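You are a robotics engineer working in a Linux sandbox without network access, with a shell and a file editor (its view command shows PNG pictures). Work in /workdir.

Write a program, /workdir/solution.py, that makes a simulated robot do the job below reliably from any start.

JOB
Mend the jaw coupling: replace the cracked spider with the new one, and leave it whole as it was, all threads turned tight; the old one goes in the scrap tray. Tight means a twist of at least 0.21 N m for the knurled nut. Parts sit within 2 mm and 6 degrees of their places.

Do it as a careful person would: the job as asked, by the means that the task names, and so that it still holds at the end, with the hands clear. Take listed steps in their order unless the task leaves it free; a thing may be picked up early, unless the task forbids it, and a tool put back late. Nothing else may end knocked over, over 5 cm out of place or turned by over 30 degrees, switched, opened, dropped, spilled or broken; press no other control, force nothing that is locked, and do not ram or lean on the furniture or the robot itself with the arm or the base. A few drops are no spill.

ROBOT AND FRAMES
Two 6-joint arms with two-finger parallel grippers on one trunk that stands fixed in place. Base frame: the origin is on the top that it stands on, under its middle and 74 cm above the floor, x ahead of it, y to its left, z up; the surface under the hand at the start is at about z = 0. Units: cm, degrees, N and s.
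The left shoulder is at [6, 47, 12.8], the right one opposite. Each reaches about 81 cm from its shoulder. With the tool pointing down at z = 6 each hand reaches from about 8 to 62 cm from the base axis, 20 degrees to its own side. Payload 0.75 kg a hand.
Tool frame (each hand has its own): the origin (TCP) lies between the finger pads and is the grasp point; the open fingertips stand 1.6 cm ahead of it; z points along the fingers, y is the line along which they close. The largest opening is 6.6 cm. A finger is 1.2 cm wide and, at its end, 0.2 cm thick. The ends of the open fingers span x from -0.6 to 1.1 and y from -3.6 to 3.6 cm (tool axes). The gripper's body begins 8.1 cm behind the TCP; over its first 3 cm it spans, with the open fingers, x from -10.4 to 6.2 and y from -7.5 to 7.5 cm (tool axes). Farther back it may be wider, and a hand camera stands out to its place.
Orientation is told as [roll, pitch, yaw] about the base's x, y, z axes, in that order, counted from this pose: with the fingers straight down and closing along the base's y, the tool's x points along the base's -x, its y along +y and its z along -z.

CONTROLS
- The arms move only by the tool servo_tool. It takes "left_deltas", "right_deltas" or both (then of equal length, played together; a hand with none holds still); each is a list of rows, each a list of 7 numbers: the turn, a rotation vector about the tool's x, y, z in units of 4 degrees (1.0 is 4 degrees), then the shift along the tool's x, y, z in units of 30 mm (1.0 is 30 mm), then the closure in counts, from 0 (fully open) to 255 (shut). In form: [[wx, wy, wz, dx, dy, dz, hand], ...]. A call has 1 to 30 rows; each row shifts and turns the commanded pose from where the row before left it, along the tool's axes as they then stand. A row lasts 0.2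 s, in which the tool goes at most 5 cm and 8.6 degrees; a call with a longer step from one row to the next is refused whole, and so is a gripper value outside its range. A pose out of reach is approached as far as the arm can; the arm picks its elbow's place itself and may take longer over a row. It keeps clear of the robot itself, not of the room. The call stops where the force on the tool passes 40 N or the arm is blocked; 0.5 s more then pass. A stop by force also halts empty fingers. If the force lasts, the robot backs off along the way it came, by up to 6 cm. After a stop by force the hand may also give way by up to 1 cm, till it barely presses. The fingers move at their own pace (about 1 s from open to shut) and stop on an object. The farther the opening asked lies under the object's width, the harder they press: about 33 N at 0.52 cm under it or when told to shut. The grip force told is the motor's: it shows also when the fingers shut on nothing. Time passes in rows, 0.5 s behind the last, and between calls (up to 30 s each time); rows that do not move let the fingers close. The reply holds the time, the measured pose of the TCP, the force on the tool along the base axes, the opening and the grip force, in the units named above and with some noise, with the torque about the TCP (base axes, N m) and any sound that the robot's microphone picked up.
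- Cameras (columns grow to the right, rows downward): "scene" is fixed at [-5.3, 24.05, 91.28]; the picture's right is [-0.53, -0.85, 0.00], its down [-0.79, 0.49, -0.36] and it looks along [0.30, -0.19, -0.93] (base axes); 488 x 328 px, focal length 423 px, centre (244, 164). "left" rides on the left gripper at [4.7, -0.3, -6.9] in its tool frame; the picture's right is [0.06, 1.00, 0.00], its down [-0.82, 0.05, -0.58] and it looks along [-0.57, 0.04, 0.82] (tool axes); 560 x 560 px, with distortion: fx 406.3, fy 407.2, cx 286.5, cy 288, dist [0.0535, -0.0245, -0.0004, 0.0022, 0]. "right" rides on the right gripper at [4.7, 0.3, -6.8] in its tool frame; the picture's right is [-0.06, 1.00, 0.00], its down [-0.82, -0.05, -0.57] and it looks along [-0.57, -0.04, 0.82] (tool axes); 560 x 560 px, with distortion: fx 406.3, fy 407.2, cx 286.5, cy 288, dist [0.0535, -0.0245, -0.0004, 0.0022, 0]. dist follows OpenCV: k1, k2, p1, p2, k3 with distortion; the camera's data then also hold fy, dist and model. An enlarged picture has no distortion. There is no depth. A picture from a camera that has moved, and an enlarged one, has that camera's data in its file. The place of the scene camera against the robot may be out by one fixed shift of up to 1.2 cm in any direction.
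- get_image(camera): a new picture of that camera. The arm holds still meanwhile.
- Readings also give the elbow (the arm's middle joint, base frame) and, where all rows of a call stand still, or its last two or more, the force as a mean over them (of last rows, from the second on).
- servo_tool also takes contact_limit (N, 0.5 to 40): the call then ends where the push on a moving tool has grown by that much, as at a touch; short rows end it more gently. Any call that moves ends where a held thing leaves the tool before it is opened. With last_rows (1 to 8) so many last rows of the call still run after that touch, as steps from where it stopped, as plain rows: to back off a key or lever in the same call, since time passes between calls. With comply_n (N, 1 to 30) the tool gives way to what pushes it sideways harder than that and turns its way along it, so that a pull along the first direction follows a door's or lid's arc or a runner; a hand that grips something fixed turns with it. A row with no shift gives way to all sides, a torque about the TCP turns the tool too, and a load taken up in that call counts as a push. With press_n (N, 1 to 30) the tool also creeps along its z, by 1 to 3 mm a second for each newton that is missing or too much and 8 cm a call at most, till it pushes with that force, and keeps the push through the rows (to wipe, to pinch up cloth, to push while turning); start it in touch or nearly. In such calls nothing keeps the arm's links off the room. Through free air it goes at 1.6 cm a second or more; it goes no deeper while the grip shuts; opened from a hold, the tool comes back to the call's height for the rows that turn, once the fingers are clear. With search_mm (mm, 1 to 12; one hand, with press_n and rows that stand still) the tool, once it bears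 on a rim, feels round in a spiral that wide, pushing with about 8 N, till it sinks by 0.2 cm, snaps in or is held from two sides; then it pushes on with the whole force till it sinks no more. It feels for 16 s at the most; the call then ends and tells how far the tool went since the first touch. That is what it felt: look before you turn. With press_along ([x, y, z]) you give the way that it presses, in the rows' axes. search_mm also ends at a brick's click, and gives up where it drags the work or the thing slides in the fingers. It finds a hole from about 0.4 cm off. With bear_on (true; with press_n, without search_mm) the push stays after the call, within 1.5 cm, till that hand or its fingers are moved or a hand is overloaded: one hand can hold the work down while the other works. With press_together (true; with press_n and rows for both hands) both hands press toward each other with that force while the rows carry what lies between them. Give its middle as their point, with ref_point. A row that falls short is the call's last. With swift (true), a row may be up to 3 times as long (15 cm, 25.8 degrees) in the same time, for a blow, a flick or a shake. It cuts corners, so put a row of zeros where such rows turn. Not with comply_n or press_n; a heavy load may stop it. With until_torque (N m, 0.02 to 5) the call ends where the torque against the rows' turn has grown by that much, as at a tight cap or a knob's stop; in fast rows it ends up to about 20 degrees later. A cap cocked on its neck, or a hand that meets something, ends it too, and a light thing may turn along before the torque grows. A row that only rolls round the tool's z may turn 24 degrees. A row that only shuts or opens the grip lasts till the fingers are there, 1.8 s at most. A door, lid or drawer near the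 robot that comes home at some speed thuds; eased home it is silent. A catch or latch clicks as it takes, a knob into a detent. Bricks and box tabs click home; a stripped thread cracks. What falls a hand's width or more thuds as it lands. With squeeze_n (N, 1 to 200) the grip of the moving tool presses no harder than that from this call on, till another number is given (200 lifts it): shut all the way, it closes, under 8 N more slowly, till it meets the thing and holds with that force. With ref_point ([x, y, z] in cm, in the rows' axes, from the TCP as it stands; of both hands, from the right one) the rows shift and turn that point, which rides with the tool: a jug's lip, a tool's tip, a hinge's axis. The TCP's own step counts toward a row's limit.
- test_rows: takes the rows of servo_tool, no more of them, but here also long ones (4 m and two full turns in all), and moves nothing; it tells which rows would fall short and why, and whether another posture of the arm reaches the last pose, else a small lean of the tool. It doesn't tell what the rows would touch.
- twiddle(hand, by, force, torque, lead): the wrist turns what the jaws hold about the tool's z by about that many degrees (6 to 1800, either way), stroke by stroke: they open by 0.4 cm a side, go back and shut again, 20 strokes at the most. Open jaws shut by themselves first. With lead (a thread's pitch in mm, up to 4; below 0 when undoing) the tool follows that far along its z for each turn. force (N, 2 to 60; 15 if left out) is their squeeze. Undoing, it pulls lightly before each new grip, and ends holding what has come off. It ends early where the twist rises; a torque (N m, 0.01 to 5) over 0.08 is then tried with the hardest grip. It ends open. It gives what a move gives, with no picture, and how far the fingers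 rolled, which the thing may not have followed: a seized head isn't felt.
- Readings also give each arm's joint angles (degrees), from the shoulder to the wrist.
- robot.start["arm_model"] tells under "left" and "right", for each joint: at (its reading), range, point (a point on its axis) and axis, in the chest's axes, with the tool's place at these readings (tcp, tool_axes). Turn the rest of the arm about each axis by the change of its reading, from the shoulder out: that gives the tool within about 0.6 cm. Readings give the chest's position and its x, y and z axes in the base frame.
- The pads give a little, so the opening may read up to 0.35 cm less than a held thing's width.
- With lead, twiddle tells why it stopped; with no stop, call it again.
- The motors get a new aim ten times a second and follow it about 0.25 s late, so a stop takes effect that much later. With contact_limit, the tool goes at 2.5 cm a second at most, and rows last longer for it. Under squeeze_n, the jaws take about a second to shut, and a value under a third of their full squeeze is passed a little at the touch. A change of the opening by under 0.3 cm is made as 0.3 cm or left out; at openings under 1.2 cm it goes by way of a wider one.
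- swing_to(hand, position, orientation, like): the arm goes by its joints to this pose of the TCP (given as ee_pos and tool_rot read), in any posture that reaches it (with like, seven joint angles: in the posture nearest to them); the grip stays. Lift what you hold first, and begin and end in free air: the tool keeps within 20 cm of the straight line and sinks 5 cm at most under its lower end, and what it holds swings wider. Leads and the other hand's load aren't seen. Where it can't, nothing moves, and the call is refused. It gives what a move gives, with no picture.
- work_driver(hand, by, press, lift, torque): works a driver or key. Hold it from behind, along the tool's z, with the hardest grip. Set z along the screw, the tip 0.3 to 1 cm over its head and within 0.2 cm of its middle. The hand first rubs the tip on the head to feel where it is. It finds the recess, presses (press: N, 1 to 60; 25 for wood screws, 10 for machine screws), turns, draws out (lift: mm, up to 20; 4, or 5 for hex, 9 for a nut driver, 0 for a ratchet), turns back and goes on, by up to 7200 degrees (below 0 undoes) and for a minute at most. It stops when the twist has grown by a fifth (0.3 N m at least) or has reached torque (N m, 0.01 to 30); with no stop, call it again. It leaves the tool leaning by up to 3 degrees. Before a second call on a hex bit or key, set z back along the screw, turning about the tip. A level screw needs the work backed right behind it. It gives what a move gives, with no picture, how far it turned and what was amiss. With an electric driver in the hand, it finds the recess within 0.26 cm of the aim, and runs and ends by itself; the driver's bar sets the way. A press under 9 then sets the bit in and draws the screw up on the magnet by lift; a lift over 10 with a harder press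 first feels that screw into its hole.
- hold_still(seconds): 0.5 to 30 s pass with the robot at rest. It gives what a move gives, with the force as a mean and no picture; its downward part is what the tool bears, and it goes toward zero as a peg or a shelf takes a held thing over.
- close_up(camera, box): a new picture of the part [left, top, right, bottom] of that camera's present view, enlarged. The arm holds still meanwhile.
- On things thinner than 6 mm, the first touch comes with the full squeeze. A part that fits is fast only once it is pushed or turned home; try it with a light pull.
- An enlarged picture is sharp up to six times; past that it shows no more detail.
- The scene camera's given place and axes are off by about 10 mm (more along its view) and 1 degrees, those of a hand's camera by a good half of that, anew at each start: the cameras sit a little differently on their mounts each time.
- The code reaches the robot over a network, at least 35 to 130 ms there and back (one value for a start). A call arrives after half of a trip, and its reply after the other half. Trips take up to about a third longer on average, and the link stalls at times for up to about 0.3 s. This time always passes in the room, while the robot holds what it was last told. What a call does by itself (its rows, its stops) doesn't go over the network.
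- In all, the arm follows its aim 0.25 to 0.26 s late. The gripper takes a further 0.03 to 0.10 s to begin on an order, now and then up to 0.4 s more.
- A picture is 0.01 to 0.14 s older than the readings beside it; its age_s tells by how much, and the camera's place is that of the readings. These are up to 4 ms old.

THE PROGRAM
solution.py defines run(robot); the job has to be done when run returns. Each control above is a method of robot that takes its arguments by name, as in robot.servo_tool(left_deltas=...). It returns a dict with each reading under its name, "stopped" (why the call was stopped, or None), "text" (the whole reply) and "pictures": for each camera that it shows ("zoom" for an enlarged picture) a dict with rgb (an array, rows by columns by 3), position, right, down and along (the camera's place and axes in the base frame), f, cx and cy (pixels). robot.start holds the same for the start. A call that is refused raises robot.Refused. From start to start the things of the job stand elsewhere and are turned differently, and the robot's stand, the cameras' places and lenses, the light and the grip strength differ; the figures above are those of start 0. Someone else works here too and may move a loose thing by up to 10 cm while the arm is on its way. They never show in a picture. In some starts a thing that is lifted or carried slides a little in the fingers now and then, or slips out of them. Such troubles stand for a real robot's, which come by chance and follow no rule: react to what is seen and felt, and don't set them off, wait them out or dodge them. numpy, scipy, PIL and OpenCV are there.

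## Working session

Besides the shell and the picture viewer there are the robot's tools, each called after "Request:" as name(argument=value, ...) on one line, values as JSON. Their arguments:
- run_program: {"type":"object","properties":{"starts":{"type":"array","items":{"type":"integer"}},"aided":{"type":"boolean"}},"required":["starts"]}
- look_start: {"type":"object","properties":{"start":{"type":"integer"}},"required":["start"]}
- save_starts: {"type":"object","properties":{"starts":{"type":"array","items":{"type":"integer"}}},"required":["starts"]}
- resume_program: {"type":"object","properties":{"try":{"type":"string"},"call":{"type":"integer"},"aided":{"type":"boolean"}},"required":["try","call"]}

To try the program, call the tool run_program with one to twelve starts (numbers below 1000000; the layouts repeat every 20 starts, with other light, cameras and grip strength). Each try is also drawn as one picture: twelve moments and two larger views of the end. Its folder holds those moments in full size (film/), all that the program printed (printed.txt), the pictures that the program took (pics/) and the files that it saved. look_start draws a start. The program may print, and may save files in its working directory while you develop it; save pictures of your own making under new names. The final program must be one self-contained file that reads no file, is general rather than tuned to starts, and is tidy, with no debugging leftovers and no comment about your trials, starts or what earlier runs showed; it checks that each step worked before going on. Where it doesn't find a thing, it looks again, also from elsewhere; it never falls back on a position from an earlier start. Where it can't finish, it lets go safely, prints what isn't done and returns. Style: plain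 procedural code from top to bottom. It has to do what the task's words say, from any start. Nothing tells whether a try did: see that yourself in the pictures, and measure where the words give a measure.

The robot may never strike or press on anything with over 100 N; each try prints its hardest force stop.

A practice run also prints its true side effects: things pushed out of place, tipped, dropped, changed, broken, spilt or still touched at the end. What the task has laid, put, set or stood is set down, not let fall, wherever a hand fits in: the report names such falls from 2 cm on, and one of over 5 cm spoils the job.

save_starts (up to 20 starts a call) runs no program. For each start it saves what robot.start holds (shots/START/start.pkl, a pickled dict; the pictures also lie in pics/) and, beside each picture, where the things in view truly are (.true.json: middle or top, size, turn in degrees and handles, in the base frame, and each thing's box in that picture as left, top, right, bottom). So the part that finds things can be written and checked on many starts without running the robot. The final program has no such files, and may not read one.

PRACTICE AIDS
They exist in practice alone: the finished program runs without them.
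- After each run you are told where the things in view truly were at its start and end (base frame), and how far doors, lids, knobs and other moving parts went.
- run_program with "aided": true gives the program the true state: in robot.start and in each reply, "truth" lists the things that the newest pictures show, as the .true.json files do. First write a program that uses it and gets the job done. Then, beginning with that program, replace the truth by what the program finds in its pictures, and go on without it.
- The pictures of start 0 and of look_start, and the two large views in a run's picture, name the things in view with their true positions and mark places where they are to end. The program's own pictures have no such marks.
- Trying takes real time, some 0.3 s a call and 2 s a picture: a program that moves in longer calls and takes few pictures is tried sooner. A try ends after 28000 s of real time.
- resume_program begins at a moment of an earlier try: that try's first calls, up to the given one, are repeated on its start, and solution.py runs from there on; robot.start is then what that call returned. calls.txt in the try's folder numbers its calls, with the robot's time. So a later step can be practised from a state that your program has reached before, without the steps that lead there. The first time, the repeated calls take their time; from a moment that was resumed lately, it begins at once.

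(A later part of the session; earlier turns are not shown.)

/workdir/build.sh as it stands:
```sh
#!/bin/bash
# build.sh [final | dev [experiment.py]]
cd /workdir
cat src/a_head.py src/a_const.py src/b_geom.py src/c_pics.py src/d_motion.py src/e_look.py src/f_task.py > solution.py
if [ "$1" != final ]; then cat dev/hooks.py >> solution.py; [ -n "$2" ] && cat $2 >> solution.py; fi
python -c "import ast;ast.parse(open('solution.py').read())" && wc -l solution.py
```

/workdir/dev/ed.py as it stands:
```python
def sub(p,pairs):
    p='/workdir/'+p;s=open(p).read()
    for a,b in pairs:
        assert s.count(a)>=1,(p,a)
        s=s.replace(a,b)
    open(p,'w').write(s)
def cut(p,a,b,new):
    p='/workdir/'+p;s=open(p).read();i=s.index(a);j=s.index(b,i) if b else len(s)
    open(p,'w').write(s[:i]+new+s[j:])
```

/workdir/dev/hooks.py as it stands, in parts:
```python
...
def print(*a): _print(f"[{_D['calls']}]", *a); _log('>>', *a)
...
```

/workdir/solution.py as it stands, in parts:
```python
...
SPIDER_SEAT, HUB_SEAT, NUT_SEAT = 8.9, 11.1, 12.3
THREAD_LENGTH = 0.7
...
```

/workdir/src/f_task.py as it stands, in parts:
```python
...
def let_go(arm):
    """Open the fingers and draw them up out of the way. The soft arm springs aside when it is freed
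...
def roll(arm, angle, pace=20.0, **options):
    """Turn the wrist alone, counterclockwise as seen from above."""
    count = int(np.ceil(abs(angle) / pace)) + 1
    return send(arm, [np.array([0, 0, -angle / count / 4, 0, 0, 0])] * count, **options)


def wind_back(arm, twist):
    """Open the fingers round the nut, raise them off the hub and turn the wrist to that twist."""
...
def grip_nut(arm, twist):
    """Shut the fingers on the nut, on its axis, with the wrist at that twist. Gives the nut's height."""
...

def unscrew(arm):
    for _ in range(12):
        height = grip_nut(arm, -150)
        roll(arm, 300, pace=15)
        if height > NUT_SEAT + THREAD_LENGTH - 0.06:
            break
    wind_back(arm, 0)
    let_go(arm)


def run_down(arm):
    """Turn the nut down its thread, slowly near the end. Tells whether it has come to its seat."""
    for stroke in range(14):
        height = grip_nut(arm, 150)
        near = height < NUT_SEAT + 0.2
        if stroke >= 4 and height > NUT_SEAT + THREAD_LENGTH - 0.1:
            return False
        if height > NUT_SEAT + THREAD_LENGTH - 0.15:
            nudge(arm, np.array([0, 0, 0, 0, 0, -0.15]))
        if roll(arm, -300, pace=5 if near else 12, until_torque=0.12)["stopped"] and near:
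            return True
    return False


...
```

Request:
run_program(starts=[131,132,133,136,137,140,144,150], aided=true)

```text
start 131: the program ran to its end; ended at 827 s after 687 calls; force stops 0; side effects: none; picture: runs/048_start131/film.png
truly, at the start (base frame, cm): new spider middle [23.1, -21.0, 0.8], turned 109.0 degrees; upper coupling hub middle [34.0, -10.0, 9.4], turned -90.0 degrees; knurled nut middle [34.0, -10.0, 11.7], turned -90.0 degrees; cracked spider middle [34.0, -10.0, 8.2], turned -90.0 degrees; scrap top [23.6, 5.3, 0.4], turned -86.0 degrees; leaflet middle [60.0, -20.1, 13.3], turned -84.0 degrees; scrap tray middle [23.6, 5.3, 1.5], turned -86.0 degrees
truly, at the end (base frame, cm): new spider middle [34.0, -10.0, 8.2], turned 32.0 degrees; upper coupling hub middle [34.0, -10.0, 9.4], turned -90.0 degrees; knurled nut middle [34.0, -10.0, 11.7], turned 172.0 degrees; cracked spider middle [23.2, 4.3, 1.2], turned -88.0 degrees; scrap top [23.6, 5.3, 0.4], turned -86.0 degrees; scrap tray middle [23.6, 5.3, 1.5], turned -86.0 degrees; leaflet middle [60.0, -20.1, 13.3], turned -84.0 degrees
[139] Trying again: the nut does not come off.
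[687] The coupling is mended. The nut took a twist of 0.33 N m.

start 132: the program ran to its end; ended at 1022 s after 877 calls; force stops 0; side effects: none; picture: runs/048_start132/film.png
truly, at the start (base frame, cm): new spider middle [39.6, -23.2, 0.8], turned -87.0 degrees; upper coupling hub middle [29.0, -5.0, 9.4], turned -90.0 degrees; knurled nut middle [29.0, -5.0, 11.7], turned -90.0 degrees; cracked spider middle [29.0, -5.0, 8.2], turned -90.0 degrees; scrap top [28.2, 21.2, 0.4], turned -117.0 degrees; scrap tray middle [28.2, 21.2, 1.5], turned -117.0 degrees; leaflet middle [51.3, 4.8, 13.3], turned -89.0 degrees
truly, at the end (base frame, cm): new spider middle [29.0, -5.0, 8.2], turned -32.0 degrees; upper coupling hub middle [29.0, -5.0, 9.4], turned 26.0 degrees; knurled nut middle [29.0, -5.0, 11.7], turned 95.0 degrees; cracked spider middle [27.7, 22.4, 1.2], turned -27.0 degrees; scrap top [28.3, 21.1, 0.4], turned -117.0 degrees; scrap tray middle [28.3, 21.1, 1.5], turned -117.0 degrees
[149] Trying again: the nut slipped out of the fingers.
[413] Trying again: the upper hub is no longer where it was.
[877] The coupling is mended. The nut took a twist of 0.36 N m.

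start 133: the program ran to its end; ended at 847 s after 731 calls; force stops 0; side effects: none; picture: runs/048_start133/film.png
truly, at the start (base frame, cm): new spider middle [37.6, -21.3, 0.8], turned -178.0 degrees; upper coupling hub middle [29.0, -10.0, 9.4], turned -90.0 degrees; knurled nut middle [29.0, -10.0, 11.7], turned -90.0 degrees; cracked spider middle [29.0, -10.0, 8.2], turned -90.0 degrees; scrap top [31.8, 11.8, 0.4], turned -76.0 degrees; scrap tray middle [31.8, 11.8, 1.5], turned -76.0 degrees; leaflet middle [55.0, -6.7, 13.3], turned -96.0 degrees
truly, at the end (base frame, cm): upper coupling hub middle [29.0, -10.0, 9.4], turned -88.0 degrees; knurled nut middle [29.0, -10.0, 11.7], turned 127.0 degrees; cracked spider middle [30.8, 12.2, 1.2], turned 66.0 degrees; scrap top [31.8, 11.8, 0.4], turned -76.0 degrees; scrap tray middle [31.8, 11.8, 1.5], turned -76.0 degrees
[144] Trying again: the nut slipped out of the fingers.
[506] Trying again: the upper hub is no longer where it was.
[731] The coupling is mended. The nut took a twist of 0.39 N m.

start 136: the program ran to its end; ended at 722 s after 586 calls; force stops 0; side effects: none; picture: runs/048_start136/film.png
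truly, at the start (base frame, cm): new spider middle [20.0, -16.0, 0.8], turned 148.0 degrees; upper coupling hub middle [29.0, -5.0, 9.4], turned -90.0 degrees; knurled nut middle [29.0, -5.0, 11.7], turned -90.0 degrees; cracked spider middle [29.0, -5.0, 8.2], turned -90.0 degrees; scrap top [14.4, 16.5, 0.4], turned -66.0 degrees; scrap tray middle [14.4, 16.5, 1.5], turned -66.0 degrees; leaflet middle [57.0, -1.5, 13.3], turned -84.0 degrees
truly, at the end (base frame, cm): new spider middle [28.9, -5.1, 8.2], turned 89.0 degrees; upper coupling hub middle [29.0, -5.0, 9.4], turned -93.0 degrees; knurled nut middle [29.0, -5.0, 11.7], turned 145.0 degrees; cracked spider middle [14.2, 16.9, 1.2], turned -149.0 degrees; scrap top [14.5, 16.4, 0.4], turned -66.0 degrees; scrap tray middle [14.5, 16.4, 1.5], turned -66.0 degrees
[586] The coupling is mended. The nut took a twist of 0.35 N m.

start 137: the program ran to its end; ended at 745 s after 614 calls; force stops 0; side effects: none; picture: runs/048_start137/film.png
truly, at the start (base frame, cm): new spider middle [18.0, -16.2, 0.8], turned -77.0 degrees; upper coupling hub middle [29.0, 0.0, 9.4], turned -90.0 degrees; knurled nut middle [29.0, 0.0, 11.7], turned -90.0 degrees; cracked spider middle [29.0, 0.0, 8.2], turned -90.0 degrees; scrap top [18.8, 15.6, 0.4], turned -69.0 degrees; scrap tray middle [18.8, 15.6, 1.5], turned -69.0 degrees; leaflet middle [52.6, 0.0, 13.3], turned -106.0 degrees
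truly, at the end (base frame, cm): new spider middle [29.0, -0.1, 8.2], turned 29.0 degrees; upper coupling hub middle [29.0, 0.0, 9.4], turned -92.0 degrees; knurled nut middle [29.0, 0.0, 11.7], turned 93.0 degrees; cracked spider middle [19.0, 16.3, 1.2], turned 2.0 degrees; scrap top [18.9, 15.6, 0.4], turned -69.0 degrees; scrap tray middle [18.9, 15.6, 1.5], turned -69.0 degrees
[324] Trying again: the new spider slipped out of the fingers.
[614] The coupling is mended. The nut took a twist of 0.35 N m.

start 140: the program ran to its end; ended at 858 s after 713 calls; force stops 0; side effects: none; picture: runs/048_start140/film.png
truly, at the start (base frame, cm): new spider middle [21.5, -6.6, 0.8], turned 156.0 degrees; upper coupling hub middle [29.0, 5.0, 9.4], turned -90.0 degrees; knurled nut middle [29.0, 5.0, 11.7], turned -90.0 degrees; cracked spider middle [29.0, 5.0, 8.2], turned -90.0 degrees; scrap top [25.7, 23.2, 0.4], turned -53.0 degrees; scrap tray middle [25.7, 23.2, 1.5], turned -53.0 degrees; leaflet middle [53.0, 9.4, 13.3], turned -103.0 degrees
truly, at the end (base frame, cm): new spider middle [29.0, 5.1, 8.2], turned -90.0 degrees; upper coupling hub middle [29.0, 5.0, 9.4], turned -90.0 degrees; knurled nut middle [29.0, 5.0, 11.7], turned 4.0 degrees; cracked spider middle [24.7, 23.8, 1.2], turned -149.0 degrees; scrap top [25.7, 23.3, 0.4], turned -53.0 degrees; scrap tray middle [25.7, 23.3, 1.5], turned -53.0 degrees
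[144] Trying again: the nut slipped out of the fingers.
[713] The coupling is mended. The nut took a twist of 0.49 N m.

start 144: the program ran to its end; ended at 805 s after 665 calls; force stops 0; side effects: none; picture: runs/048_start144/film.png
truly, at the start (base frame, cm): new spider middle [22.8, -13.6, 0.8], turned 95.0 degrees; upper coupling hub middle [19.0, 0.0, 9.4], turned -90.0 degrees; knurled nut middle [19.0, 0.0, 11.7], turned -90.0 degrees; cracked spider middle [19.0, 0.0, 8.2], turned -90.0 degrees; scrap top [23.3, 24.4, 0.4], turned -62.0 degrees; leaflet middle [47.6, -3.9, 13.3], turned -82.0 degrees; scrap tray middle [23.3, 24.4, 1.5], turned -62.0 degrees
truly, at the end (base frame, cm): new spider middle [19.0, -0.1, 8.2], turned 90.0 degrees; upper coupling hub middle [19.0, 0.0, 9.4], turned -90.0 degrees; knurled nut middle [19.0, 0.0, 11.7], turned -55.0 degrees; cracked spider middle [23.8, 25.1, 1.2], turned -64.0 degrees; scrap top [23.3, 24.4, 0.4], turned -62.0 degrees; scrap tray middle [23.3, 24.4, 1.5], turned -62.0 degrees
[125] Trying again: the nut slipped out of the fingers.
[162] Trying again: the nut slipped out of the fingers.
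[319] Trying again: the cracked spider slipped out of the fingers.
[665] The coupling is mended. The nut took a twist of 0.34 N m.

start 150: the program ran to its end; ended at 787 s after 664 calls; force stops 0; side effects: none; picture: runs/048_start150/film.png
truly, at the start (base frame, cm): new spider middle [17.0, -14.8, 0.8], turned 110.0 degrees; upper coupling hub middle [24.0, 5.0, 9.4], turned -90.0 degrees; knurled nut middle [24.0, 5.0, 11.7], turned -90.0 degrees; cracked spider middle [24.0, 5.0, 8.2], turned -90.0 degrees; scrap top [21.7, 22.9, 0.4], turned -86.0 degrees; leaflet middle [48.2, 6.7, 13.3], turned -101.0 degrees; scrap tray middle [21.7, 22.9, 1.5], turned -86.0 degrees
truly, at the end (base frame, cm): new spider middle [24.0, 4.9, 8.2], turned 90.0 degrees; upper coupling hub middle [24.0, 5.0, 9.4], turned -90.0 degrees; knurled nut middle [24.0, 5.0, 11.7], turned 166.0 degrees; cracked spider middle [21.1, 24.0, 1.2], turned -1.0 degrees; scrap top [21.6, 22.9, 0.4], turned -86.0 degrees; scrap tray middle [21.6, 22.9, 1.5], turned -86.0 degrees
[141] Trying again: the nut slipped out of the fingers.
[664] The coupling is mended. The nut took a twist of 0.34 N m.
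```

```bash
cd /workdir/runs; for d in 048_start*; do echo "== $d"; grep -h -A2 "FORCE before" $d/log.txt | grep FORCE | sed 's/\[[0-9]* [0-9]*s\] *//; s/FORCE //; s/opening //' | paste - - | awk '{print}' | cut -c1-130; done; echo; sed -n '/\[4[0-9][0-9] /p' 048_start132/log.txt | grep -E "see_part|>>|let_go|hover_over|pick_up|match" | head -30 | cut -c1-170
```

```text
== 048_start131
before nut [1.0, -1.6, 0.9] low 12.59	after [0.5, 1.5, -0.3] [33.6 -9.5 14.3]
before nut [0.3, 0.1, -2.8] low 0.08	after [-1.1, 0.5, -1.3] [ 35.6 -24.5   2.3]
before upper hub [0.7, 0.0, -4.0] low 0.04	after [-0.3, 0.2, -1.7] [ 18.  -13.6   3.8]
before cracked spider [-0.2, 0.1, -0.7] low 0.28	after [0.1, 0.7, -0.8] [23.1  4.7  2.5]
before new spider None low 7.42	after [-0.1, 0.8, 1.0] [ 33.7 -10.    8.8]
before upper hub None low 7.66	after [-0.1, 0.1, 1.0] [33.8 -9.9 10.4]
before nut [1.5, 2.3, 4.6] low 11.82	after [0.4, -0.4, -0.1] [33.7 -9.8 13.4]
== 048_start132
before nut [-0.1, 0.8, -2.1] low 0.15	after [-0.7, -0.3, -1.4] [ 28.5 -19.7   2.3]
before upper hub [-0.7, 1.1, -3.3] low 0.2	after [-0.3, -0.5, -1.9] [ 14.9 -10.5   4.1]
before cracked spider [1.5, -0.2, -2.3] low 0.64	after [-0.8, -0.1, -1.0] [26.7 22.5  2.7]
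before new spider None low 7.41	after [0.7, -0.6, 2.1] [28.3 -4.8  8.5]
before upper hub [0.0, -1.5, -2.7] low -0.05	after [-0.1, 0.8, -1.8] [ 15.  -10.2   3.6]
before upper hub None low 7.58	after [-0.1, -0.3, 0.4] [28.  -4.7 10.2]
before nut [-0.3, 1.3, 2.3] low 11.87	after [-0.2, 0.2, 0.6] [28.3 -4.6 13.7]
== 048_start133
before nut [-0.6, 0.5, -2.3] low 0.09	after [0.6, 2.3, -2.0] [ 14.9 -11.1   2.4]
before upper hub [-0.6, -0.1, -3.5] low -0.09	after [1.0, 0.5, -1.6] [ 24.7 -23.4   3.5]
before cracked spider [-1.1, -2.2, -0.9] low 0.08	after [-0.7, -0.8, -0.4] [17.1 -1.9  2.3]
before cracked spider [-0.5, -0.1, -1.6] low 0.05	after [-0.5, 0.7, -0.5] [32.3 13.1  2.2]
before new spider [-0.5, 0.2, -3.1] low 0.31	after [0.3, -0.1, -0.9] [16.9 -2.7  2.6]
before new spider None low 7.44	after [-0.8, 0.3, 1.1] [29.5 -9.4  8.3]
before upper hub None low 7.65	after [-1.1, -0.5, 0.8] [28.9 -9.3 10.4]
before nut [-0.9, -2.2, 6.5] low 11.87	after [-0.4, 0.3, 1.3] [29.4 -9.2 13.3]
== 048_start136
before nut [0.2, -0.1, -3.0] low -0.06	after [0.5, -0.5, -1.0] [ 30.9 -19.1   2. ]
before upper hub [0.5, -0.2, -4.0] low 0.09	after [0.3, 0.3, -1.4] [14.1 -8.   3.7]
before cracked spider [-0.2, 0.9, -2.3] low 0.1	after [0.1, 0.0, -0.8] [13.9 18.4  2.6]
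before new spider None low 7.43	after [-0.5, 0.6, 0.7] [28.2 -5.2  8.7]
before upper hub None low 7.63	after [0.1, 0.7, 1.3] [28.3 -5.  10.3]
before nut [2.7, 3.9, 5.6] low 11.74	after [0.1, 0.4, 0.9] [28.2 -5.1 13.3]
== 048_start137
before nut [1.5, 0.6, -1.8] low 0.0	after [0.5, -0.6, -1.8] [ 26.7 -15.3   2.2]
before upper hub [0.6, 1.9, -2.7] low 0.03	after [0.2, 0.7, -1.1] [15.9 -7.5  4. ]
before cracked spider [-0.1, 0.2, -0.8] low 0.15	after [0.1, 0.1, -1.2] [19.3 15.5  2.5]
before new spider None low 7.44	after [0.4, 0.6, 1.8] [29.  -0.8  8.5]
before upper hub None low 7.72	after [0.0, 0.8, 1.9] [28.7 -1.2 10.4]
before nut [2.7, 5.6, -6.9] low 11.85	after [1.2, 2.5, 0.9] [28.9 -0.8 13.7]
== 048_start140
before nut [-0.5, -0.7, -1.9] low 0.19	after [-0.5, 0.0, -2.7] [15.8 12.4  2.3]
before upper hub [0.0, -0.7, -3.3] low 0.1	after [0.7, 0.2, -1.8] [13.9 20.4  3.8]
before cracked spider [-0.5, 0.2, -1.6] low 0.2	after [-0.8, 0.7, -0.9] [24.7 24.6  2.3]
before new spider [-0.5, -0.1, -2.2] low 0.21	after [-0.5, 0.2, -2.6] [36.7 30.5  2.4]
before new spider None low 7.45	after [0.5, 0.0, -0.2] [29.3  5.7  8.8]
before upper hub None low 7.63	after [0.6, -1.4, 0.8] [29.   6.2 10.8]
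before nut [0.5, 0.7, 7.7] low 11.86	after [0.0, 0.8, 1.3] [29.1  5.7 13.7]
== 048_start144
before nut [0.7, 0.2, -1.6] low 0.07	after [-0.3, -0.6, -1.8] [ 13.6 -16.5   2.2]
before upper hub [0.0, 0.2, -3.8] low -0.01	after [0.0, -0.3, -1.9] [ 22.6 -25.2   3.5]
before cracked spider [-0.3, -0.1, -1.8] low -0.14	after [0.3, 0.2, -0.8] [24.6 23.5  2.6]
before new spider None low 7.43	after [-0.3, -0.7, 1.0] [19.2 -2.1  8.8]
before upper hub None low 7.7	after [-0.1, -0.8, 0.8] [18.9 -1.9 10.4]
before nut [1.6, 2.3, 0.7] low 11.83	after [0.7, 0.6, 1.4] [18.9 -2.1 13.5]
== 048_start150
before nut [1.3, -0.5, -2.8] low -0.12	after [0.6, 0.1, -1.7] [32.5 33.1  1.7]
before upper hub [0.2, 0.4, -4.6] low -0.08	after [-0.2, 0.6, -1.7] [38.5 38.3  3.6]
before cracked spider [1.0, -0.9, -2.8] low 0.04	after [0.7, -0.1, -1.9] [21.1 22.6  2.2]
before new spider None low 7.43	after [0.2, -0.7, -0.7] [23.6  3.7  8.9]
before upper hub None low 7.62	after [-0.5, -0.9, 0.8] [23.7  3.6 10.6]
before nut [6.7, -11.0, 6.4] low 11.86	

[401 461s]  hover_over new spider
[404 464s]   see_part -> new spider q 1.00/1 [28.22 -4.73  8.98] yaw 119.5 tilt 0.3 TRUE [29.0, -5.1, 8.2] -30.0 0
[404 464s]  hover_over -> right yaw 89 lean -0
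[404 464s] let_go 
[406 467s]  hover_over upper hub
[409 470s]   see_part -> upper hub q 0.87/1 [ 14.64 -10.76   3.47] yaw 15.5 tilt 0.7 TRUE [15.5, -11.1, 1.7] -79.0 0
[409 470s]  hover_over -> right yaw 76 lean -0
[409 470s]  pick_up upper hub
[413 474s]   see_part -> upper hub q 0.98/5 [ 9.68 -8.36  3.45] yaw 15.5 tilt 0.4 TRUE [10.4, -8.8, 1.7] -80.0 0
[413 474s] >> Trying again: the upper hub is no longer where it was.
[413 474s] let_go 
[415 476s]  hover_over upper hub
[419 482s]   see_part -> upper hub q 0.89/1 [ 9.83 -8.06  3.76] yaw 15.5 tilt 2.1 TRUE [10.4, -8.8, 1.7] -80.0 0
[419 482s]  hover_over -> right yaw -36 lean -20
[419 482s]  pick_up upper hub
[421 484s]   see_part -> upper hub q 0.90/1 [ 9.92 -8.14  3.77] yaw 15.5 tilt 3.2 TRUE [10.4, -8.8, 1.7] -80.0 0
[428 489s]   see_part -> upper hub q 0.85/1 [ 9.98 -8.17  3.71] yaw 15.6 tilt 3.8 TRUE [10.4, -8.8, 1.7] -80.0 0
[431 493s]  pick_up -> opening 5.27
[453 515s]   let_go [ 14.85 -10.57   3.45] yaw 135.0 tilt 1.6 lean -23
[458 519s] let_go 
[460 522s]  hover_over upper hub
[462 523s]   see_part -> upper hub q 0.85/1 [ 14.98 -10.71   3.52] yaw 135.0 tilt 0.6 TRUE [15.8, -11.0, 1.7] 39.0 0
[462 523s]  hover_over -> right yaw -269 lean -0
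[462 523s]  pick_up upper hub
[464 525s]   see_part -> upper hub q 0.89/1 [ 15.08 -10.71   3.51] yaw 135.0 tilt 0.8 TRUE [15.8, -11.0, 1.7] 39.0 0
[471 530s]   see_part -> upper hub q 0.74/34 [ 15.07 -10.64   3.42] yaw 135.0 tilt 0.7 TRUE [15.8, -11.0, 1.7] 39.0 0
[474 535s]  pick_up -> opening 5.33
```

```bash
cd /workdir/runs; for s in 132 133 140 144 150 131; do echo "== $s"; n=$(grep -n -m1 ">> Trying" 048_start$s/log.txt | cut -d: -f1); head -$((n+8)) 048_start$s/log.txt | tail -32 | grep -E "grip_nut|see_part|climb|!!|>>|roll" | cut -c1-175; done
```

```text
== 132
[119 179s]   roll -> 300 q6 -150.1 op 2.81 T [0.04, 0.03, -0.06] F [2.7, 3.4, -1.4] at [28.37 -4.71 13.59]
[123 184s]   see_part -> nut q 0.99/1 [28.27 -4.69 13.03] yaw -0.5 tilt 0.9 TRUE [29.0, -5.0, 12.4] -150.0 0
[126 188s]   grip_nut -> 13.03 op 2.81
[127 193s]   roll -> 300 q6 -151.7 op 2.81 T [-0.04, -0.07, -0.05] F [-0.5, -1.0, 2.7] at [28.29 -4.73 13.61]
[134 200s]   see_part -> nut q 0.98/1 [28.26 -4.62 13.02] yaw -0.5 tilt 0.8 TRUE [29.0, -5.0, 12.4] 150.0 0
[137 202s]   see_part -> nut q 0.99/1 [28.25 -4.63 13.07] yaw -0.5 tilt 0.5 TRUE [29.0, -5.0, 12.4] 150.0 0
[141 206s]   climb -> True n=3 to [28.35 -4.45 13.77] at [28.29 -4.46 13.7 ]
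[142 206s]   see_part -> nut q 0.97/1 [28.24 -4.65 13.08] yaw -0.5 tilt 0.4 TRUE [29.0, -5.0, 12.4] 150.0 0
[148 212s]   !! servo_tool stopped in row 1 (right hand): the held thing left the tool; the commanded pose is now the measured one ['stopped in row 1 (right hand): the held th
[149 214s]   !! hold_still None []
[149 214s] >> Trying again: the nut slipped out of the fingers.
[153 219s]   see_part -> nut q 0.70/11 [28.16 -4.48 13.05] yaw -0.4 tilt 0.3 TRUE [28.8, -4.9, 12.6] 143.0 22
== 133
[109 160s]   roll -> 300 q6 -148.3 op 2.81 T [-0.17, -0.01, -0.07] F [-0.1, 1.2, 5.7] at [29.25 -9.34 13.47]
[113 166s]   see_part -> nut q 0.97/1 [29.29 -9.26 13.01] yaw -5.2 tilt 1.1 TRUE [29.0, -10.0, 12.3] -89.0 0
[118 171s]   grip_nut -> 13.01 op 2.81
[119 175s]   roll -> 300 q6 -147.8 op 2.81 T [-0.11, -0.23, -0.07] F [-3.7, -6.3, 7.3] at [29.18 -9.33 13.62]
[126 183s]   see_part -> nut q 0.96/1 [29.29 -9.3  13.07] yaw -5.2 tilt 1.0 TRUE [29.0, -10.0, 12.4] -149.0 0
[128 184s]   see_part -> nut q 0.98/1 [29.29 -9.3  13.09] yaw -5.2 tilt 0.8 TRUE [29.0, -10.0, 12.4] -149.0 0
[131 187s]   climb -> True n=3 to [29.4  -9.12 13.79] at [29.51 -9.22 13.59]
[137 191s]   see_part -> nut q 0.91/1 [29.29 -9.31 13.11] yaw -5.2 tilt 0.9 TRUE [29.0, -10.0, 12.4] -149.0 0
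[143 197s]   !! servo_tool stopped in row 1 (right hand): the held thing left the tool; the commanded pose is now the measured one ['stopped in row 1 (right hand): the held th
[144 200s]   !! hold_still None []
[144 200s] >> Trying again: the nut slipped out of the fingers.
[148 204s]   see_part -> nut q 0.93/1 [29.26 -9.33 13.08] yaw -5.3 tilt 0.6 TRUE [29.0, -10.0, 12.4] -147.0 0
== 140
[109 164s]   roll -> 300 q6 148.3 op 2.82 T [-0.08, -0.22, -0.06] F [-1.7, -0.1, 0.4] at [28.94  5.7  13.58]
[112 169s]   see_part -> nut q 0.98/1 [28.98  5.82 12.94] yaw -0.9 tilt 1.0 TRUE [29.0, 5.0, 12.3] -92.0 0
[116 173s]   grip_nut -> 12.94 op 2.82
[117 178s]   roll -> 300 q6 148.3 op 2.82 T [-0.11, -0.09, -0.06] F [1.2, -0.6, 0.0] at [28.95  5.76 13.5 ]
[124 188s]   see_part -> nut q 0.97/9 [29.03  5.82 13.  ] yaw -0.9 tilt 0.5 TRUE [29.0, 5.0, 12.4] -152.0 0
[127 191s]   see_part -> nut q 0.99/1 [29.05  5.83 13.04] yaw -0.9 tilt 0.3 TRUE [29.0, 5.0, 12.4] -152.0 0
[129 193s]   climb -> True n=2 to [29.19  5.97 13.74] at [29.21  6.07 13.74]
[136 198s]   see_part -> nut q 0.98/1 [29.05  5.82 13.05] yaw -0.9 tilt 0.4 TRUE [29.0, 5.0, 12.4] -152.0 0
[143 204s]   !! servo_tool stopped in row 1 (left hand): the held thing left the tool; the commanded pose is now the measured one ['stopped in row 1 (left hand): the held thin
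[144 207s]   !! hold_still None []
[144 207s] >> Trying again: the nut slipped out of the fingers.
[148 212s]   see_part -> nut q 0.68/11 [29.01  6.05 12.44] yaw -0.8 tilt 0.2 TRUE [29.0, 5.0, 12.4] -152.0 0
== 144
[96 151s]   roll -> 300 q6 -147.7 op 2.88 T [-0.05, -0.21, -0.06] F [-1.1, -0.4, 4.8] at [18.9  -1.95 13.43]
[100 158s]   see_part -> nut q 0.83/1 [19.   -1.9  12.95] yaw 4.5 tilt 1.7 TRUE [19.0, 0.0, 12.3] -90.0 0
[103 161s]   grip_nut -> 12.95 op 2.88
[104 166s]   roll -> 300 q6 -147.1 op 2.88 T [0.15, 0.16, -0.07] F [0.8, -0.5, 0.2] at [18.86 -2.   13.57]
[111 173s]   see_part -> nut q 0.99/1 [19.01 -1.8  12.98] yaw 4.5 tilt 1.4 TRUE [19.0, 0.0, 12.4] -149.0 0
[114 176s]   see_part -> nut q 1.00/1 [19.01 -1.81 13.02] yaw 4.5 tilt 1.1 TRUE [19.0, 0.0, 12.4] -149.0 0
[116 178s]   climb -> True n=2 to [19.06 -1.61 13.72] at [19.05 -1.54 13.76]
[117 178s]   see_part -> nut q 0.98/1 [19.   -1.82 13.03] yaw 4.5 tilt 1.1 TRUE [19.0, 0.0, 12.4] -149.0 0
[124 185s]   !! servo_tool stopped in row 1 (right hand): the held thing left the tool; the commanded pose is now the measured one ['stopped in row 1 (right hand): the held th
[125 188s]   !! hold_still None []
[125 188s] >> Trying again: the nut slipped out of the fingers.
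[129 192s]   see_part -> nut q 0.98/1 [18.98 -1.84 12.99] yaw 4.6 tilt 0.2 TRUE [19.0, 0.0, 12.4] -141.0 0
== 150
[107 153s]   grip_nut -> 12.85 op 2.83
[108 158s]   roll -> 300 q6 148.2 op 2.81 T [-0.06, -0.28, -0.03] F [0.4, -6.8, 0.0] at [23.47  3.64 13.5 ]
[112 164s]   see_part -> nut q 0.96/1 [23.49  3.77 12.95] yaw 1.3 tilt 0.6 TRUE [24.0, 5.0, 12.3] -101.0 0
[118 170s]   grip_nut -> 12.95 op 2.83
[119 174s]   roll -> 300 q6 147.9 op 2.81 T [-0.13, -0.33, -0.04] F [-0.2, -3.7, -0.6] at [23.48  3.66 13.65]
[126 182s]   see_part -> nut q 0.98/1 [23.51  3.79 13.09] yaw 1.3 tilt 0.8 TRUE [24.0, 5.0, 12.4] -161.0 0
[129 185s]   see_part -> nut q 0.98/1 [23.5  3.8 13.1] yaw 1.3 tilt 1.1 TRUE [24.0, 5.0, 12.4] -161.0 0
[131 187s]   climb -> True n=2 to [23.57  3.63 13.8 ] at [23.5   3.7  13.71]
[134 189s]   see_part -> nut q 0.96/1 [23.53  3.74 13.06] yaw 1.3 tilt 1.2 TRUE [24.0, 5.0, 12.4] -161.0 0
[141 196s] >> Trying again: the nut slipped out of the fingers.
[145 200s]   see_part -> nut q 0.91/1 [23.53  3.78 13.09] yaw 1.2 tilt 0.5 TRUE [24.0, 5.0, 12.4] -160.0 0
== 131
[109 165s]   grip_nut -> 12.95 op 2.81
[110 170s]   roll -> 300 q6 -150.7 op 2.82 T [-0.04, 0.1, -0.07] F [-2.2, -0.7, 3.7] at [33.73 -9.78 13.56]
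[117 178s]   see_part -> nut q 0.97/1 [33.71 -9.73 12.97] yaw -2.1 tilt 0.6 TRUE [34.0, -10.0, 12.4] -156.0 0
[119 180s]   see_part -> nut q 0.98/1 [33.71 -9.73 12.99] yaw -2.1 tilt 0.5 TRUE [34.0, -10.0, 12.4] -156.0 0
[123 183s]   climb -> True n=3 to [33.83 -9.57 13.69] at [33.87 -9.62 13.77]
[124 183s]   see_part -> nut q 0.98/1 [33.71 -9.74 13.04] yaw -2.1 tilt 0.3 TRUE [34.0, -10.0, 12.4] -156.0 0
[132 191s]   climb -> False n=6 to [33.75 -9.68 15.12] at [33.65 -9.85 14.33] part [33.61 -9.92 13.81] yaw -2.4 tilt 0.9
[139 199s]    climb -> True n=3 to [33.65 -9.85 16.33] at [33.66 -9.89 16.26]
[139 199s] >> Trying again: the nut does not come off.
[142 201s]   see_part -> nut q 0.94/1 [33.69 -9.77 13.  ] yaw -2.4 tilt 0.3 TRUE [34.0, -10.0, 12.4] -156.0 0
```

```bash
cd /workdir/runs; python - <<'E'
import glob,re
for d in sorted(glob.glob('03[2349]_*')+glob.glob('048_*')):
    try: L=open(d+'/log.txt').read().split('\n')
    except: continue
    k=0;h=None;out=[];yaw=None;inpick=False
    for l in L:
        if 'roll -> 300' in l: k+=1
        m=re.search(r'grip_nut -> ([\d.]+)',l)
        if m: h=m.group(1)
        m=re.search(r'see_part -> nut.*TRUE \[.*?([\d.]+)\] (-?[\d.]+) (\d+)',l)
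        if m: yaw=m.group(1)+'/'+m.group(2)
        if 'pick_up nut' in l: inpick=True
        if inpick and 'pick_up ->' in l: out.append(f'k{k} h{h} {yaw} OK'); break
        if inpick and '>> Trying' in l: out.append(f'k{k} h{h} {yaw} '+('SLIP' if 'slipped' in l else 'STUCK' if 'come off' in l else 'other')); inpick=False
    print(d,' | '.join(out))
E
```

```text
032_start72 k8 h12.98 12.4/149.0 OK
032_start73 k8 h13.03 12.4/148.0 OK
032_start74 k7 h12.94 12.4/-156.0 SLIP | k8 h13.03 12.4/146.0 OK
032_start75 k7 h12.99 12.4/-159.0 STUCK | k8 h13.10 12.4/141.0 OK
032_start76 k8 h13.01 12.4/153.0 OK
032_start77 k8 h13.01 12.4/144.0 OK
032_start78 k7 h12.95 12.4/-152.0 SLIP | k8 h13.04 12.4/149.0 OK
032_start79 k8 h13.04 12.4/146.0 OK
032_start80 k7 h12.96 12.4/-152.0 SLIP | k8 h13.06 12.4/149.0 OK
032_start81 k8 h13.00 12.4/143.0 OK
032_start82 k8 h13.06 12.4/146.0 OK
032_start83 k8 h13.07 12.4/146.0 OK
033_start84 k7 h12.99 12.4/-148.0 SLIP | k8 h13.08 12.4/161.0 OK
033_start85 k7 h12.94 12.4/-157.0 SLIP | k8 h13.03 12.4/145.0 OK
033_start86 k7 h12.94 12.4/-154.0 SLIP | k8 h13.04 12.4/147.0 OK
033_start87 k7 h12.97 12.4/-154.0 STUCK | k8 h13.04 12.4/146.0 OK
033_start88 k7 h12.94 12.4/-155.0 STUCK | k8 h13.04 12.4/147.0 OK
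033_start89 k8 h12.98 12.4/155.0 OK
033_start90 k8 h13.03 12.4/139.0 OK
033_start91 k7 h12.94 12.4/-158.0 SLIP | k8 h13.10 12.4/145.0 SLIP | k9 h13.12 12.4/-151.0 OK
033_start92 k7 h12.96 12.4/-149.0 SLIP | k8 h13.07 12.4/151.0 OK
033_start93 k8 h12.99 12.4/150.0 OK
033_start94 k8 h13.02 12.4/142.0 OK
033_start95 k8 h12.99 12.4/140.0 OK
034_start100 k7 h12.95 12.4/-154.0 SLIP | k8 h13.04 12.4/149.0 OK
034_start101 k8 h12.98 12.4/143.0 OK
034_start102 k8 h13.02 12.4/145.0 OK
034_start103 k8 h12.95 12.4/144.0 OK
034_start104 k8 h13.03 12.4/147.0 OK
034_start105 k8 h13.02 12.4/143.0 OK
034_start96 k8 h13.01 12.4/153.0 OK
034_start97 k7 h12.94 12.4/-158.0 SLIP | k8 h13.02 12.4/144.0 OK
034_start98 k7 h12.97 12.4/-172.0 SLIP | k8 h13.05 12.4/126.0 OK
034_start99 k7 h12.99 12.4/-154.0 SLIP | k8 h13.09 12.4/148.0 OK
039_start130 k7 h12.96 12.4/-161.0 SLIP | k8 h13.00 12.4/141.0 OK
048_start131 k7 h12.95 12.4/-156.0 STUCK | k8 h13.04 12.4/144.0 OK
048_start132 k8 h13.03 12.4/150.0 SLIP | k9 h13.21 12.4/76.0 OK
048_start133 k7 h13.01 12.4/-149.0 SLIP | k8 h13.11 12.4/152.0 OK
048_start136 k8 h13.00 12.4/153.0 OK
048_start137 k8 h13.01 12.4/150.0 OK
048_start140 k7 h12.94 12.4/-152.0 SLIP | k8 h13.04 12.4/148.0 OK
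048_start144 k7 h12.95 12.4/-149.0 SLIP | k8 h13.05 12.4/158.0 SLIP | k9 h13.08 12.4/-142.0 OK
048_start150 k7 h12.95 12.4/-161.0 SLIP | k8 h13.05 12.4/140.0 OK
```

```bash
cd /workdir; python - <<'E'
exec(open('dev/ed.py').read())
cut('src/f_task.py','def unscrew(arm):','def run_down(arm):','''def unscrew(arm):
    """Turn the nut up to the end of its thread, and on by two strokes so that it is free."""
    strokes_at_end = 0
    for _ in range(13):
        strokes_at_end += grip_nut(arm, -150) > NUT_SEAT + THREAD_LENGTH - 0.06
        roll(arm, 300, pace=15)
        if strokes_at_end == 2:
            break
    wind_back(arm, 0)
    let_go(arm)


''')
E
./build.sh final; awk 'length>120' solution.py; grep -n -A12 "^def unscrew" solution.py
```

```text
1725 solution.py
1544:def unscrew(arm):
1545-    """Turn the nut up to the end of its thread, and on by two strokes so that it is free."""
1546-    strokes_at_end = 0
1547-    for _ in range(13):
1548-        strokes_at_end += grip_nut(arm, -150) > NUT_SEAT + THREAD_LENGTH - 0.06
1549-        roll(arm, 300, pace=15)
1550-        if strokes_at_end == 2:
1551-            break
1552-    wind_back(arm, 0)
1553-    let_go(arm)
1554-
1555-
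1556-def run_down(arm):
```

Request:
run_program(starts=[160,161,162,163,164,165,166,167,168,169,170,171])

```text
start 160: the program ran to its end; ended at 790 s after 636 calls; force stops 0; side effects: none; picture: runs/049_start160/film.png
truly, at the start (base frame, cm): new spider middle [21.5, -6.6, 0.8], turned 156.0 degrees; upper coupling hub middle [29.0, 5.0, 9.4], turned -90.0 degrees; knurled nut middle [29.0, 5.0, 11.7], turned -90.0 degrees; cracked spider middle [29.0, 5.0, 8.2], turned -90.0 degrees; scrap top [25.7, 23.2, 0.4], turned -53.0 degrees; scrap tray middle [25.7, 23.2, 1.5], turned -53.0 degrees; leaflet middle [53.0, 9.4, 13.3], turned -103.0 degrees
truly, at the end (base frame, cm): new spider middle [28.9, 5.0, 8.2], turned -149.0 degrees; upper coupling hub middle [29.0, 5.0, 9.4], turned -87.0 degrees; knurled nut middle [29.0, 5.0, 11.7], turned 93.0 degrees; cracked spider middle [25.3, 23.8, 1.2], turned -28.0 degrees; scrap top [25.7, 23.3, 0.4], turned -53.0 degrees; scrap tray middle [25.7, 23.3, 1.5], turned -53.0 degrees
Trying again: the upper hub is no longer where it was.
The coupling is mended. The nut took a twist of 0.42 N m.

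start 161: the program ran to its end; ended at 796 s after 648 calls; force stops 0; side effects: none; picture: runs/049_start161/film.png
truly, at the start (base frame, cm): new spider middle [19.8, -20.6, 0.8], turned 111.0 degrees; upper coupling hub middle [34.0, -5.0, 9.4], turned -90.0 degrees; knurled nut middle [34.0, -5.0, 11.7], turned -90.0 degrees; cracked spider middle [34.0, -5.0, 8.2], turned -90.0 degrees; scrap top [30.7, 17.1, 0.4], turned -59.0 degrees; scrap tray middle [30.7, 17.1, 1.5], turned -59.0 degrees; leaflet middle [57.0, -5.9, 13.3], turned -108.0 degrees
truly, at the end (base frame, cm): new spider middle [34.0, -5.1, 8.2], turned 90.0 degrees; upper coupling hub middle [34.0, -5.0, 9.4], turned -89.0 degrees; knurled nut middle [34.0, -5.0, 11.7], turned 45.0 degrees; cracked spider middle [30.5, 17.4, 1.2], turned 90.0 degrees; scrap top [30.7, 17.1, 0.4], turned -59.0 degrees; scrap tray middle [30.7, 17.1, 1.5], turned -59.0 degrees
Trying again: the nut slipped out of the fingers.
The coupling is mended. The nut took a twist of 0.35 N m.

start 162: the program ran to its end; ended at 800 s after 647 calls; force stops 0; side effects: none; picture: runs/049_start162/film.png
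truly, at the start (base frame, cm): new spider middle [25.8, -16.7, 0.8], turned -57.0 degrees; upper coupling hub middle [34.0, -5.0, 9.4], turned -90.0 degrees; knurled nut middle [34.0, -5.0, 11.7], turned -90.0 degrees; cracked spider middle [34.0, -5.0, 8.2], turned -90.0 degrees; scrap top [41.2, 16.7, 0.4], turned -94.0 degrees; leaflet middle [59.6, -16.1, 13.3], turned -104.0 degrees; scrap tray middle [41.2, 16.7, 1.5], turned -94.0 degrees
truly, at the end (base frame, cm): upper coupling hub middle [34.0, -5.0, 9.4], turned -90.0 degrees; knurled nut middle [34.0, -5.0, 11.7], turned 151.0 degrees; cracked spider middle [40.7, 17.2, 1.2], turned 31.0 degrees; scrap top [41.1, 16.7, 0.4], turned -94.0 degrees; scrap tray middle [41.1, 16.7, 1.5], turned -94.0 degrees
The coupling is mended. The nut took a twist of 0.39 N m.

start 163: the program ran to its end; ended at 730 s after 622 calls; force stops 0; side effects: none; picture: runs/049_start163/film.png
truly, at the start (base frame, cm): new spider middle [20.4, -11.6, 0.8], turned 135.0 degrees; upper coupling hub middle [29.0, 0.0, 9.4], turned -90.0 degrees; knurled nut middle [29.0, 0.0, 11.7], turned -90.0 degrees; cracked spider middle [29.0, 0.0, 8.2], turned -90.0 degrees; scrap top [29.2, 16.4, 0.4], turned -92.0 degrees; scrap tray middle [29.2, 16.4, 1.5], turned -92.0 degrees; leaflet middle [53.9, 5.5, 13.3], turned -100.0 degrees
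truly, at the end (base frame, cm): upper coupling hub middle [29.0, 0.0, 9.4], turned -91.0 degrees; knurled nut middle [29.0, 0.0, 11.7], turned 138.0 degrees; cracked spider middle [28.3, 17.5, 1.2], turned -29.0 degrees; scrap top [29.2, 16.5, 0.4], turned -92.0 degrees; scrap tray middle [29.2, 16.5, 1.5], turned -92.0 degrees
The coupling is mended. The nut took a twist of 0.36 N m.

start 164: the program ran to its end; ended at 934 s after 769 calls; force stops 0; side effects: none; picture: runs/049_start164/film.png
truly, at the start (base frame, cm): new spider middle [22.8, -13.6, 0.8], turned 95.0 degrees; upper coupling hub middle [19.0, 0.0, 9.4], turned -90.0 degrees; knurled nut middle [19.0, 0.0, 11.7], turned -90.0 degrees; cracked spider middle [19.0, 0.0, 8.2], turned -90.0 degrees; scrap top [23.3, 24.4, 0.4], turned -62.0 degrees; leaflet middle [47.6, -3.9, 13.3], turned -82.0 degrees; scrap tray middle [23.3, 24.4, 1.5], turned -62.0 degrees
truly, at the end (base frame, cm): new spider middle [19.0, 0.0, 8.2], turned -148.0 degrees; upper coupling hub middle [19.0, 0.0, 9.4], turned -90.0 degrees; knurled nut middle [19.0, 0.0, 11.7], turned 175.0 degrees; cracked spider middle [22.9, 25.2, 1.2], turned 27.0 degrees; scrap top [23.0, 24.7, 0.4], turned -62.0 degrees; scrap tray middle [23.0, 24.7, 1.5], turned -62.0 degrees
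Trying again: the upper hub slipped out of the fingers.
Trying again: the upper hub slipped out of the fingers.
The coupling is mended. The nut took a twist of 0.32 N m.

start 165: the program ran to its end; ended at 750 s after 636 calls; force stops 0; side effects: none; picture: runs/049_start165/film.png
truly, at the start (base frame, cm): new spider middle [46.4, -29.9, 0.8], turned -101.0 degrees; upper coupling hub middle [34.0, -5.0, 9.4], turned -90.0 degrees; knurled nut middle [34.0, -5.0, 11.7], turned -90.0 degrees; cracked spider middle [34.0, -5.0, 8.2], turned -90.0 degrees; scrap top [25.8, 18.9, 0.4], turned -107.0 degrees; scrap tray middle [25.8, 18.9, 1.5], turned -107.0 degrees; leaflet middle [57.9, 4.9, 13.3], turned -71.0 degrees
truly, at the end (base frame, cm): new spider middle [34.0, -5.0, 8.2], turned -90.0 degrees; upper coupling hub middle [34.0, -5.0, 9.4], turned -88.0 degrees; knurled nut middle [34.0, -5.0, 11.7], turned 92.0 degrees; cracked spider middle [25.5, 19.5, 1.2], turned -35.0 degrees; scrap top [25.8, 18.9, 0.4], turned -107.0 degrees; scrap tray middle [25.8, 18.9, 1.5], turned -107.0 degrees
The coupling is mended. The nut took a twist of 0.37 N m.

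start 166: the program ran to its end; ended at 755 s after 586 calls; force stops 0; side effects: none; picture: runs/049_start166/film.png
truly, at the start (base frame, cm): new spider middle [15.5, -22.0, 0.8], turned 64.0 degrees; upper coupling hub middle [29.0, -10.0, 9.4], turned -90.0 degrees; knurled nut middle [29.0, -10.0, 11.7], turned -90.0 degrees; cracked spider middle [29.0, -10.0, 8.2], turned -90.0 degrees; scrap top [27.8, 8.2, 0.4], turned -68.0 degrees; leaflet middle [55.4, -2.1, 13.3], turned -105.0 degrees
truly, at the end (base frame, cm): upper coupling hub middle [29.0, -10.0, 9.4], turned -90.0 degrees; knurled nut middle [29.0, -10.0, 11.7], turned 59.0 degrees; cracked spider middle [27.9, 8.7, 1.2], turned -105.0 degrees; scrap top [27.8, 8.2, 0.4], turned -68.0 degrees; scrap tray middle [27.8, 8.2, 1.5], turned -68.0 degrees
The coupling is mended. The nut took a twist of 0.38 N m.

start 167: the program ran to its end; ended at 766 s after 666 calls; force stops 0; side effects: none; picture: runs/049_start167/film.png
truly, at the start (base frame, cm): new spider middle [26.0, -16.6, 0.8], turned -153.0 degrees; upper coupling hub middle [34.0, -5.0, 9.4], turned -90.0 degrees; knurled nut middle [34.0, -5.0, 11.7], turned -90.0 degrees; cracked spider middle [34.0, -5.0, 8.2], turned -90.0 degrees; scrap top [24.4, 17.9, 0.4], turned -74.0 degrees; scrap tray middle [24.4, 17.9, 1.5], turned -74.0 degrees; leaflet middle [59.5, -7.9, 13.3], turned -81.0 degrees
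truly, at the end (base frame, cm): upper coupling hub middle [34.0, -5.0, 9.4], turned -91.0 degrees; knurled nut middle [34.0, -5.0, 11.7], turned 128.0 degrees; cracked spider middle [23.8, 18.9, 1.2], turned 51.0 degrees; scrap top [24.3, 17.9, 0.4], turned -74.0 degrees; scrap tray middle [24.3, 17.9, 1.5], turned -74.0 degrees
The coupling is mended. The nut took a twist of 0.43 N m.

start 168: the program ran to its end; ended at 807 s after 620 calls; force stops 0; side effects: none; picture: runs/049_start168/film.png
truly, at the start (base frame, cm): new spider middle [34.7, -14.5, 0.8], turned -58.0 degrees; upper coupling hub middle [34.0, 0.0, 9.4], turned -90.0 degrees; knurled nut middle [34.0, 0.0, 11.7], turned -90.0 degrees; cracked spider middle [34.0, 0.0, 8.2], turned -90.0 degrees; scrap top [35.4, 27.8, 0.4], turned -88.0 degrees; scrap tray middle [35.4, 27.8, 1.5], turned -88.0 degrees; leaflet middle [62.5, 11.2, 13.3], turned -87.0 degrees
truly, at the end (base frame, cm): new spider middle [33.9, -0.1, 8.2], turned -30.0 degrees; upper coupling hub middle [34.0, 0.0, 9.4], turned -92.0 degrees; knurled nut middle [34.0, 0.0, 11.7], turned 78.0 degrees; cracked spider middle [35.5, 26.5, 1.2], turned -94.0 degrees; scrap top [35.4, 27.8, 0.4], turned -88.0 degrees; scrap tray middle [35.4, 27.8, 1.5], turned -88.0 degrees
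The coupling is mended. The nut took a twist of 0.35 N m.

start 169: the program ran to its end; ended at 808 s after 689 calls; force stops 0; side effects: none; picture: runs/049_start169/film.png
truly, at the start (base frame, cm): new spider middle [18.2, -28.1, 0.8], turned 122.0 degrees; upper coupling hub middle [24.0, -5.0, 9.4], turned -90.0 degrees; knurled nut middle [24.0, -5.0, 11.7], turned -90.0 degrees; cracked spider middle [24.0, -5.0, 8.2], turned -90.0 degrees; scrap top [19.0, 18.8, 0.4], turned -98.0 degrees; leaflet middle [48.1, -16.1, 13.3], turned -96.0 degrees; scrap tray middle [19.0, 18.8, 1.5], turned -98.0 degrees
truly, at the end (base frame, cm): upper coupling hub middle [24.0, -5.0, 9.4], turned -90.0 degrees; knurled nut middle [24.0, -5.0, 11.7], turned 168.0 degrees; cracked spider middle [19.4, 19.9, 1.2], turned -29.0 degrees; scrap top [19.0, 18.8, 0.4], turned -98.0 degrees; scrap tray middle [19.0, 18.8, 1.5], turned -98.0 degrees; leaflet middle [48.1, -16.1, 13.3], turned -96.0 degrees
Trying again: the upper hub slipped out of the fingers.
Trying again: the upper hub slipped out of the fingers.
Trying again: the upper hub slipped out of the fingers.
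The coupling is mended. The nut took a twist of 0.38 N m.

start 170: the program ran to its end; ended at 930 s after 774 calls; force stops 0; side effects: none; picture: runs/049_start170/film.png
truly, at the start (base frame, cm): new spider middle [17.0, -14.8, 0.8], turned 110.0 degrees; upper coupling hub middle [24.0, 5.0, 9.4], turned -90.0 degrees; knurled nut middle [24.0, 5.0, 11.7], turned -90.0 degrees; cracked spider middle [24.0, 5.0, 8.2], turned -90.0 degrees; scrap top [21.7, 22.9, 0.4], turned -86.0 degrees; scrap tray middle [21.7, 22.9, 1.5], turned -86.0 degrees; leaflet middle [48.2, 6.7, 13.3], turned -101.0 degrees
truly, at the end (base frame, cm): new spider middle [24.0, 5.0, 8.2], turned 89.0 degrees; upper coupling hub middle [24.0, 5.0, 9.4], turned 31.0 degrees; knurled nut middle [24.0, 5.0, 11.7], turned 135.0 degrees; cracked spider middle [21.4, 23.9, 1.2], turned 0.0 degrees; scrap top [21.6, 23.0, 0.4], turned -86.0 degrees; scrap tray middle [21.6, 23.0, 1.5], turned -86.0 degrees
Trying again: the upper hub slipped out of the fingers.
Trying again: the upper hub slipped out of the fingers.
The coupling is mended. The nut took a twist of 0.35 N m.

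start 171: the program ran to its end; ended at 716 s after 592 calls; force stops 0; side effects: none; picture: runs/049_start171/film.png
truly, at the start (base frame, cm): new spider middle [23.1, -21.0, 0.8], turned 109.0 degrees; upper coupling hub middle [34.0, -10.0, 9.4], turned -90.0 degrees; knurled nut middle [34.0, -10.0, 11.7], turned -90.0 degrees; scrap top [23.6, 5.3, 0.4], turned -86.0 degrees; leaflet middle [60.0, -20.1, 13.3], turned -84.0 degrees
truly, at the end (base frame, cm): new spider middle [33.9, -10.1, 8.2], turned 90.0 degrees; upper coupling hub middle [34.0, -10.0, 9.4], turned -90.0 degrees; knurled nut middle [34.0, -10.0, 11.7], turned 147.0 degrees; cracked spider middle [23.9, 5.2, 1.2], turned -90.0 degrees; scrap top [23.5, 5.1, 0.4], turned -86.0 degrees; scrap tray middle [23.5, 5.1, 1.5], turned -86.0 degrees; leaflet middle [60.0, -20.1, 13.3], turned -84.0 degrees
Trying again: the new spider is no longer where it was.
The coupling is mended. The nut took a twist of 0.33 N m.
```

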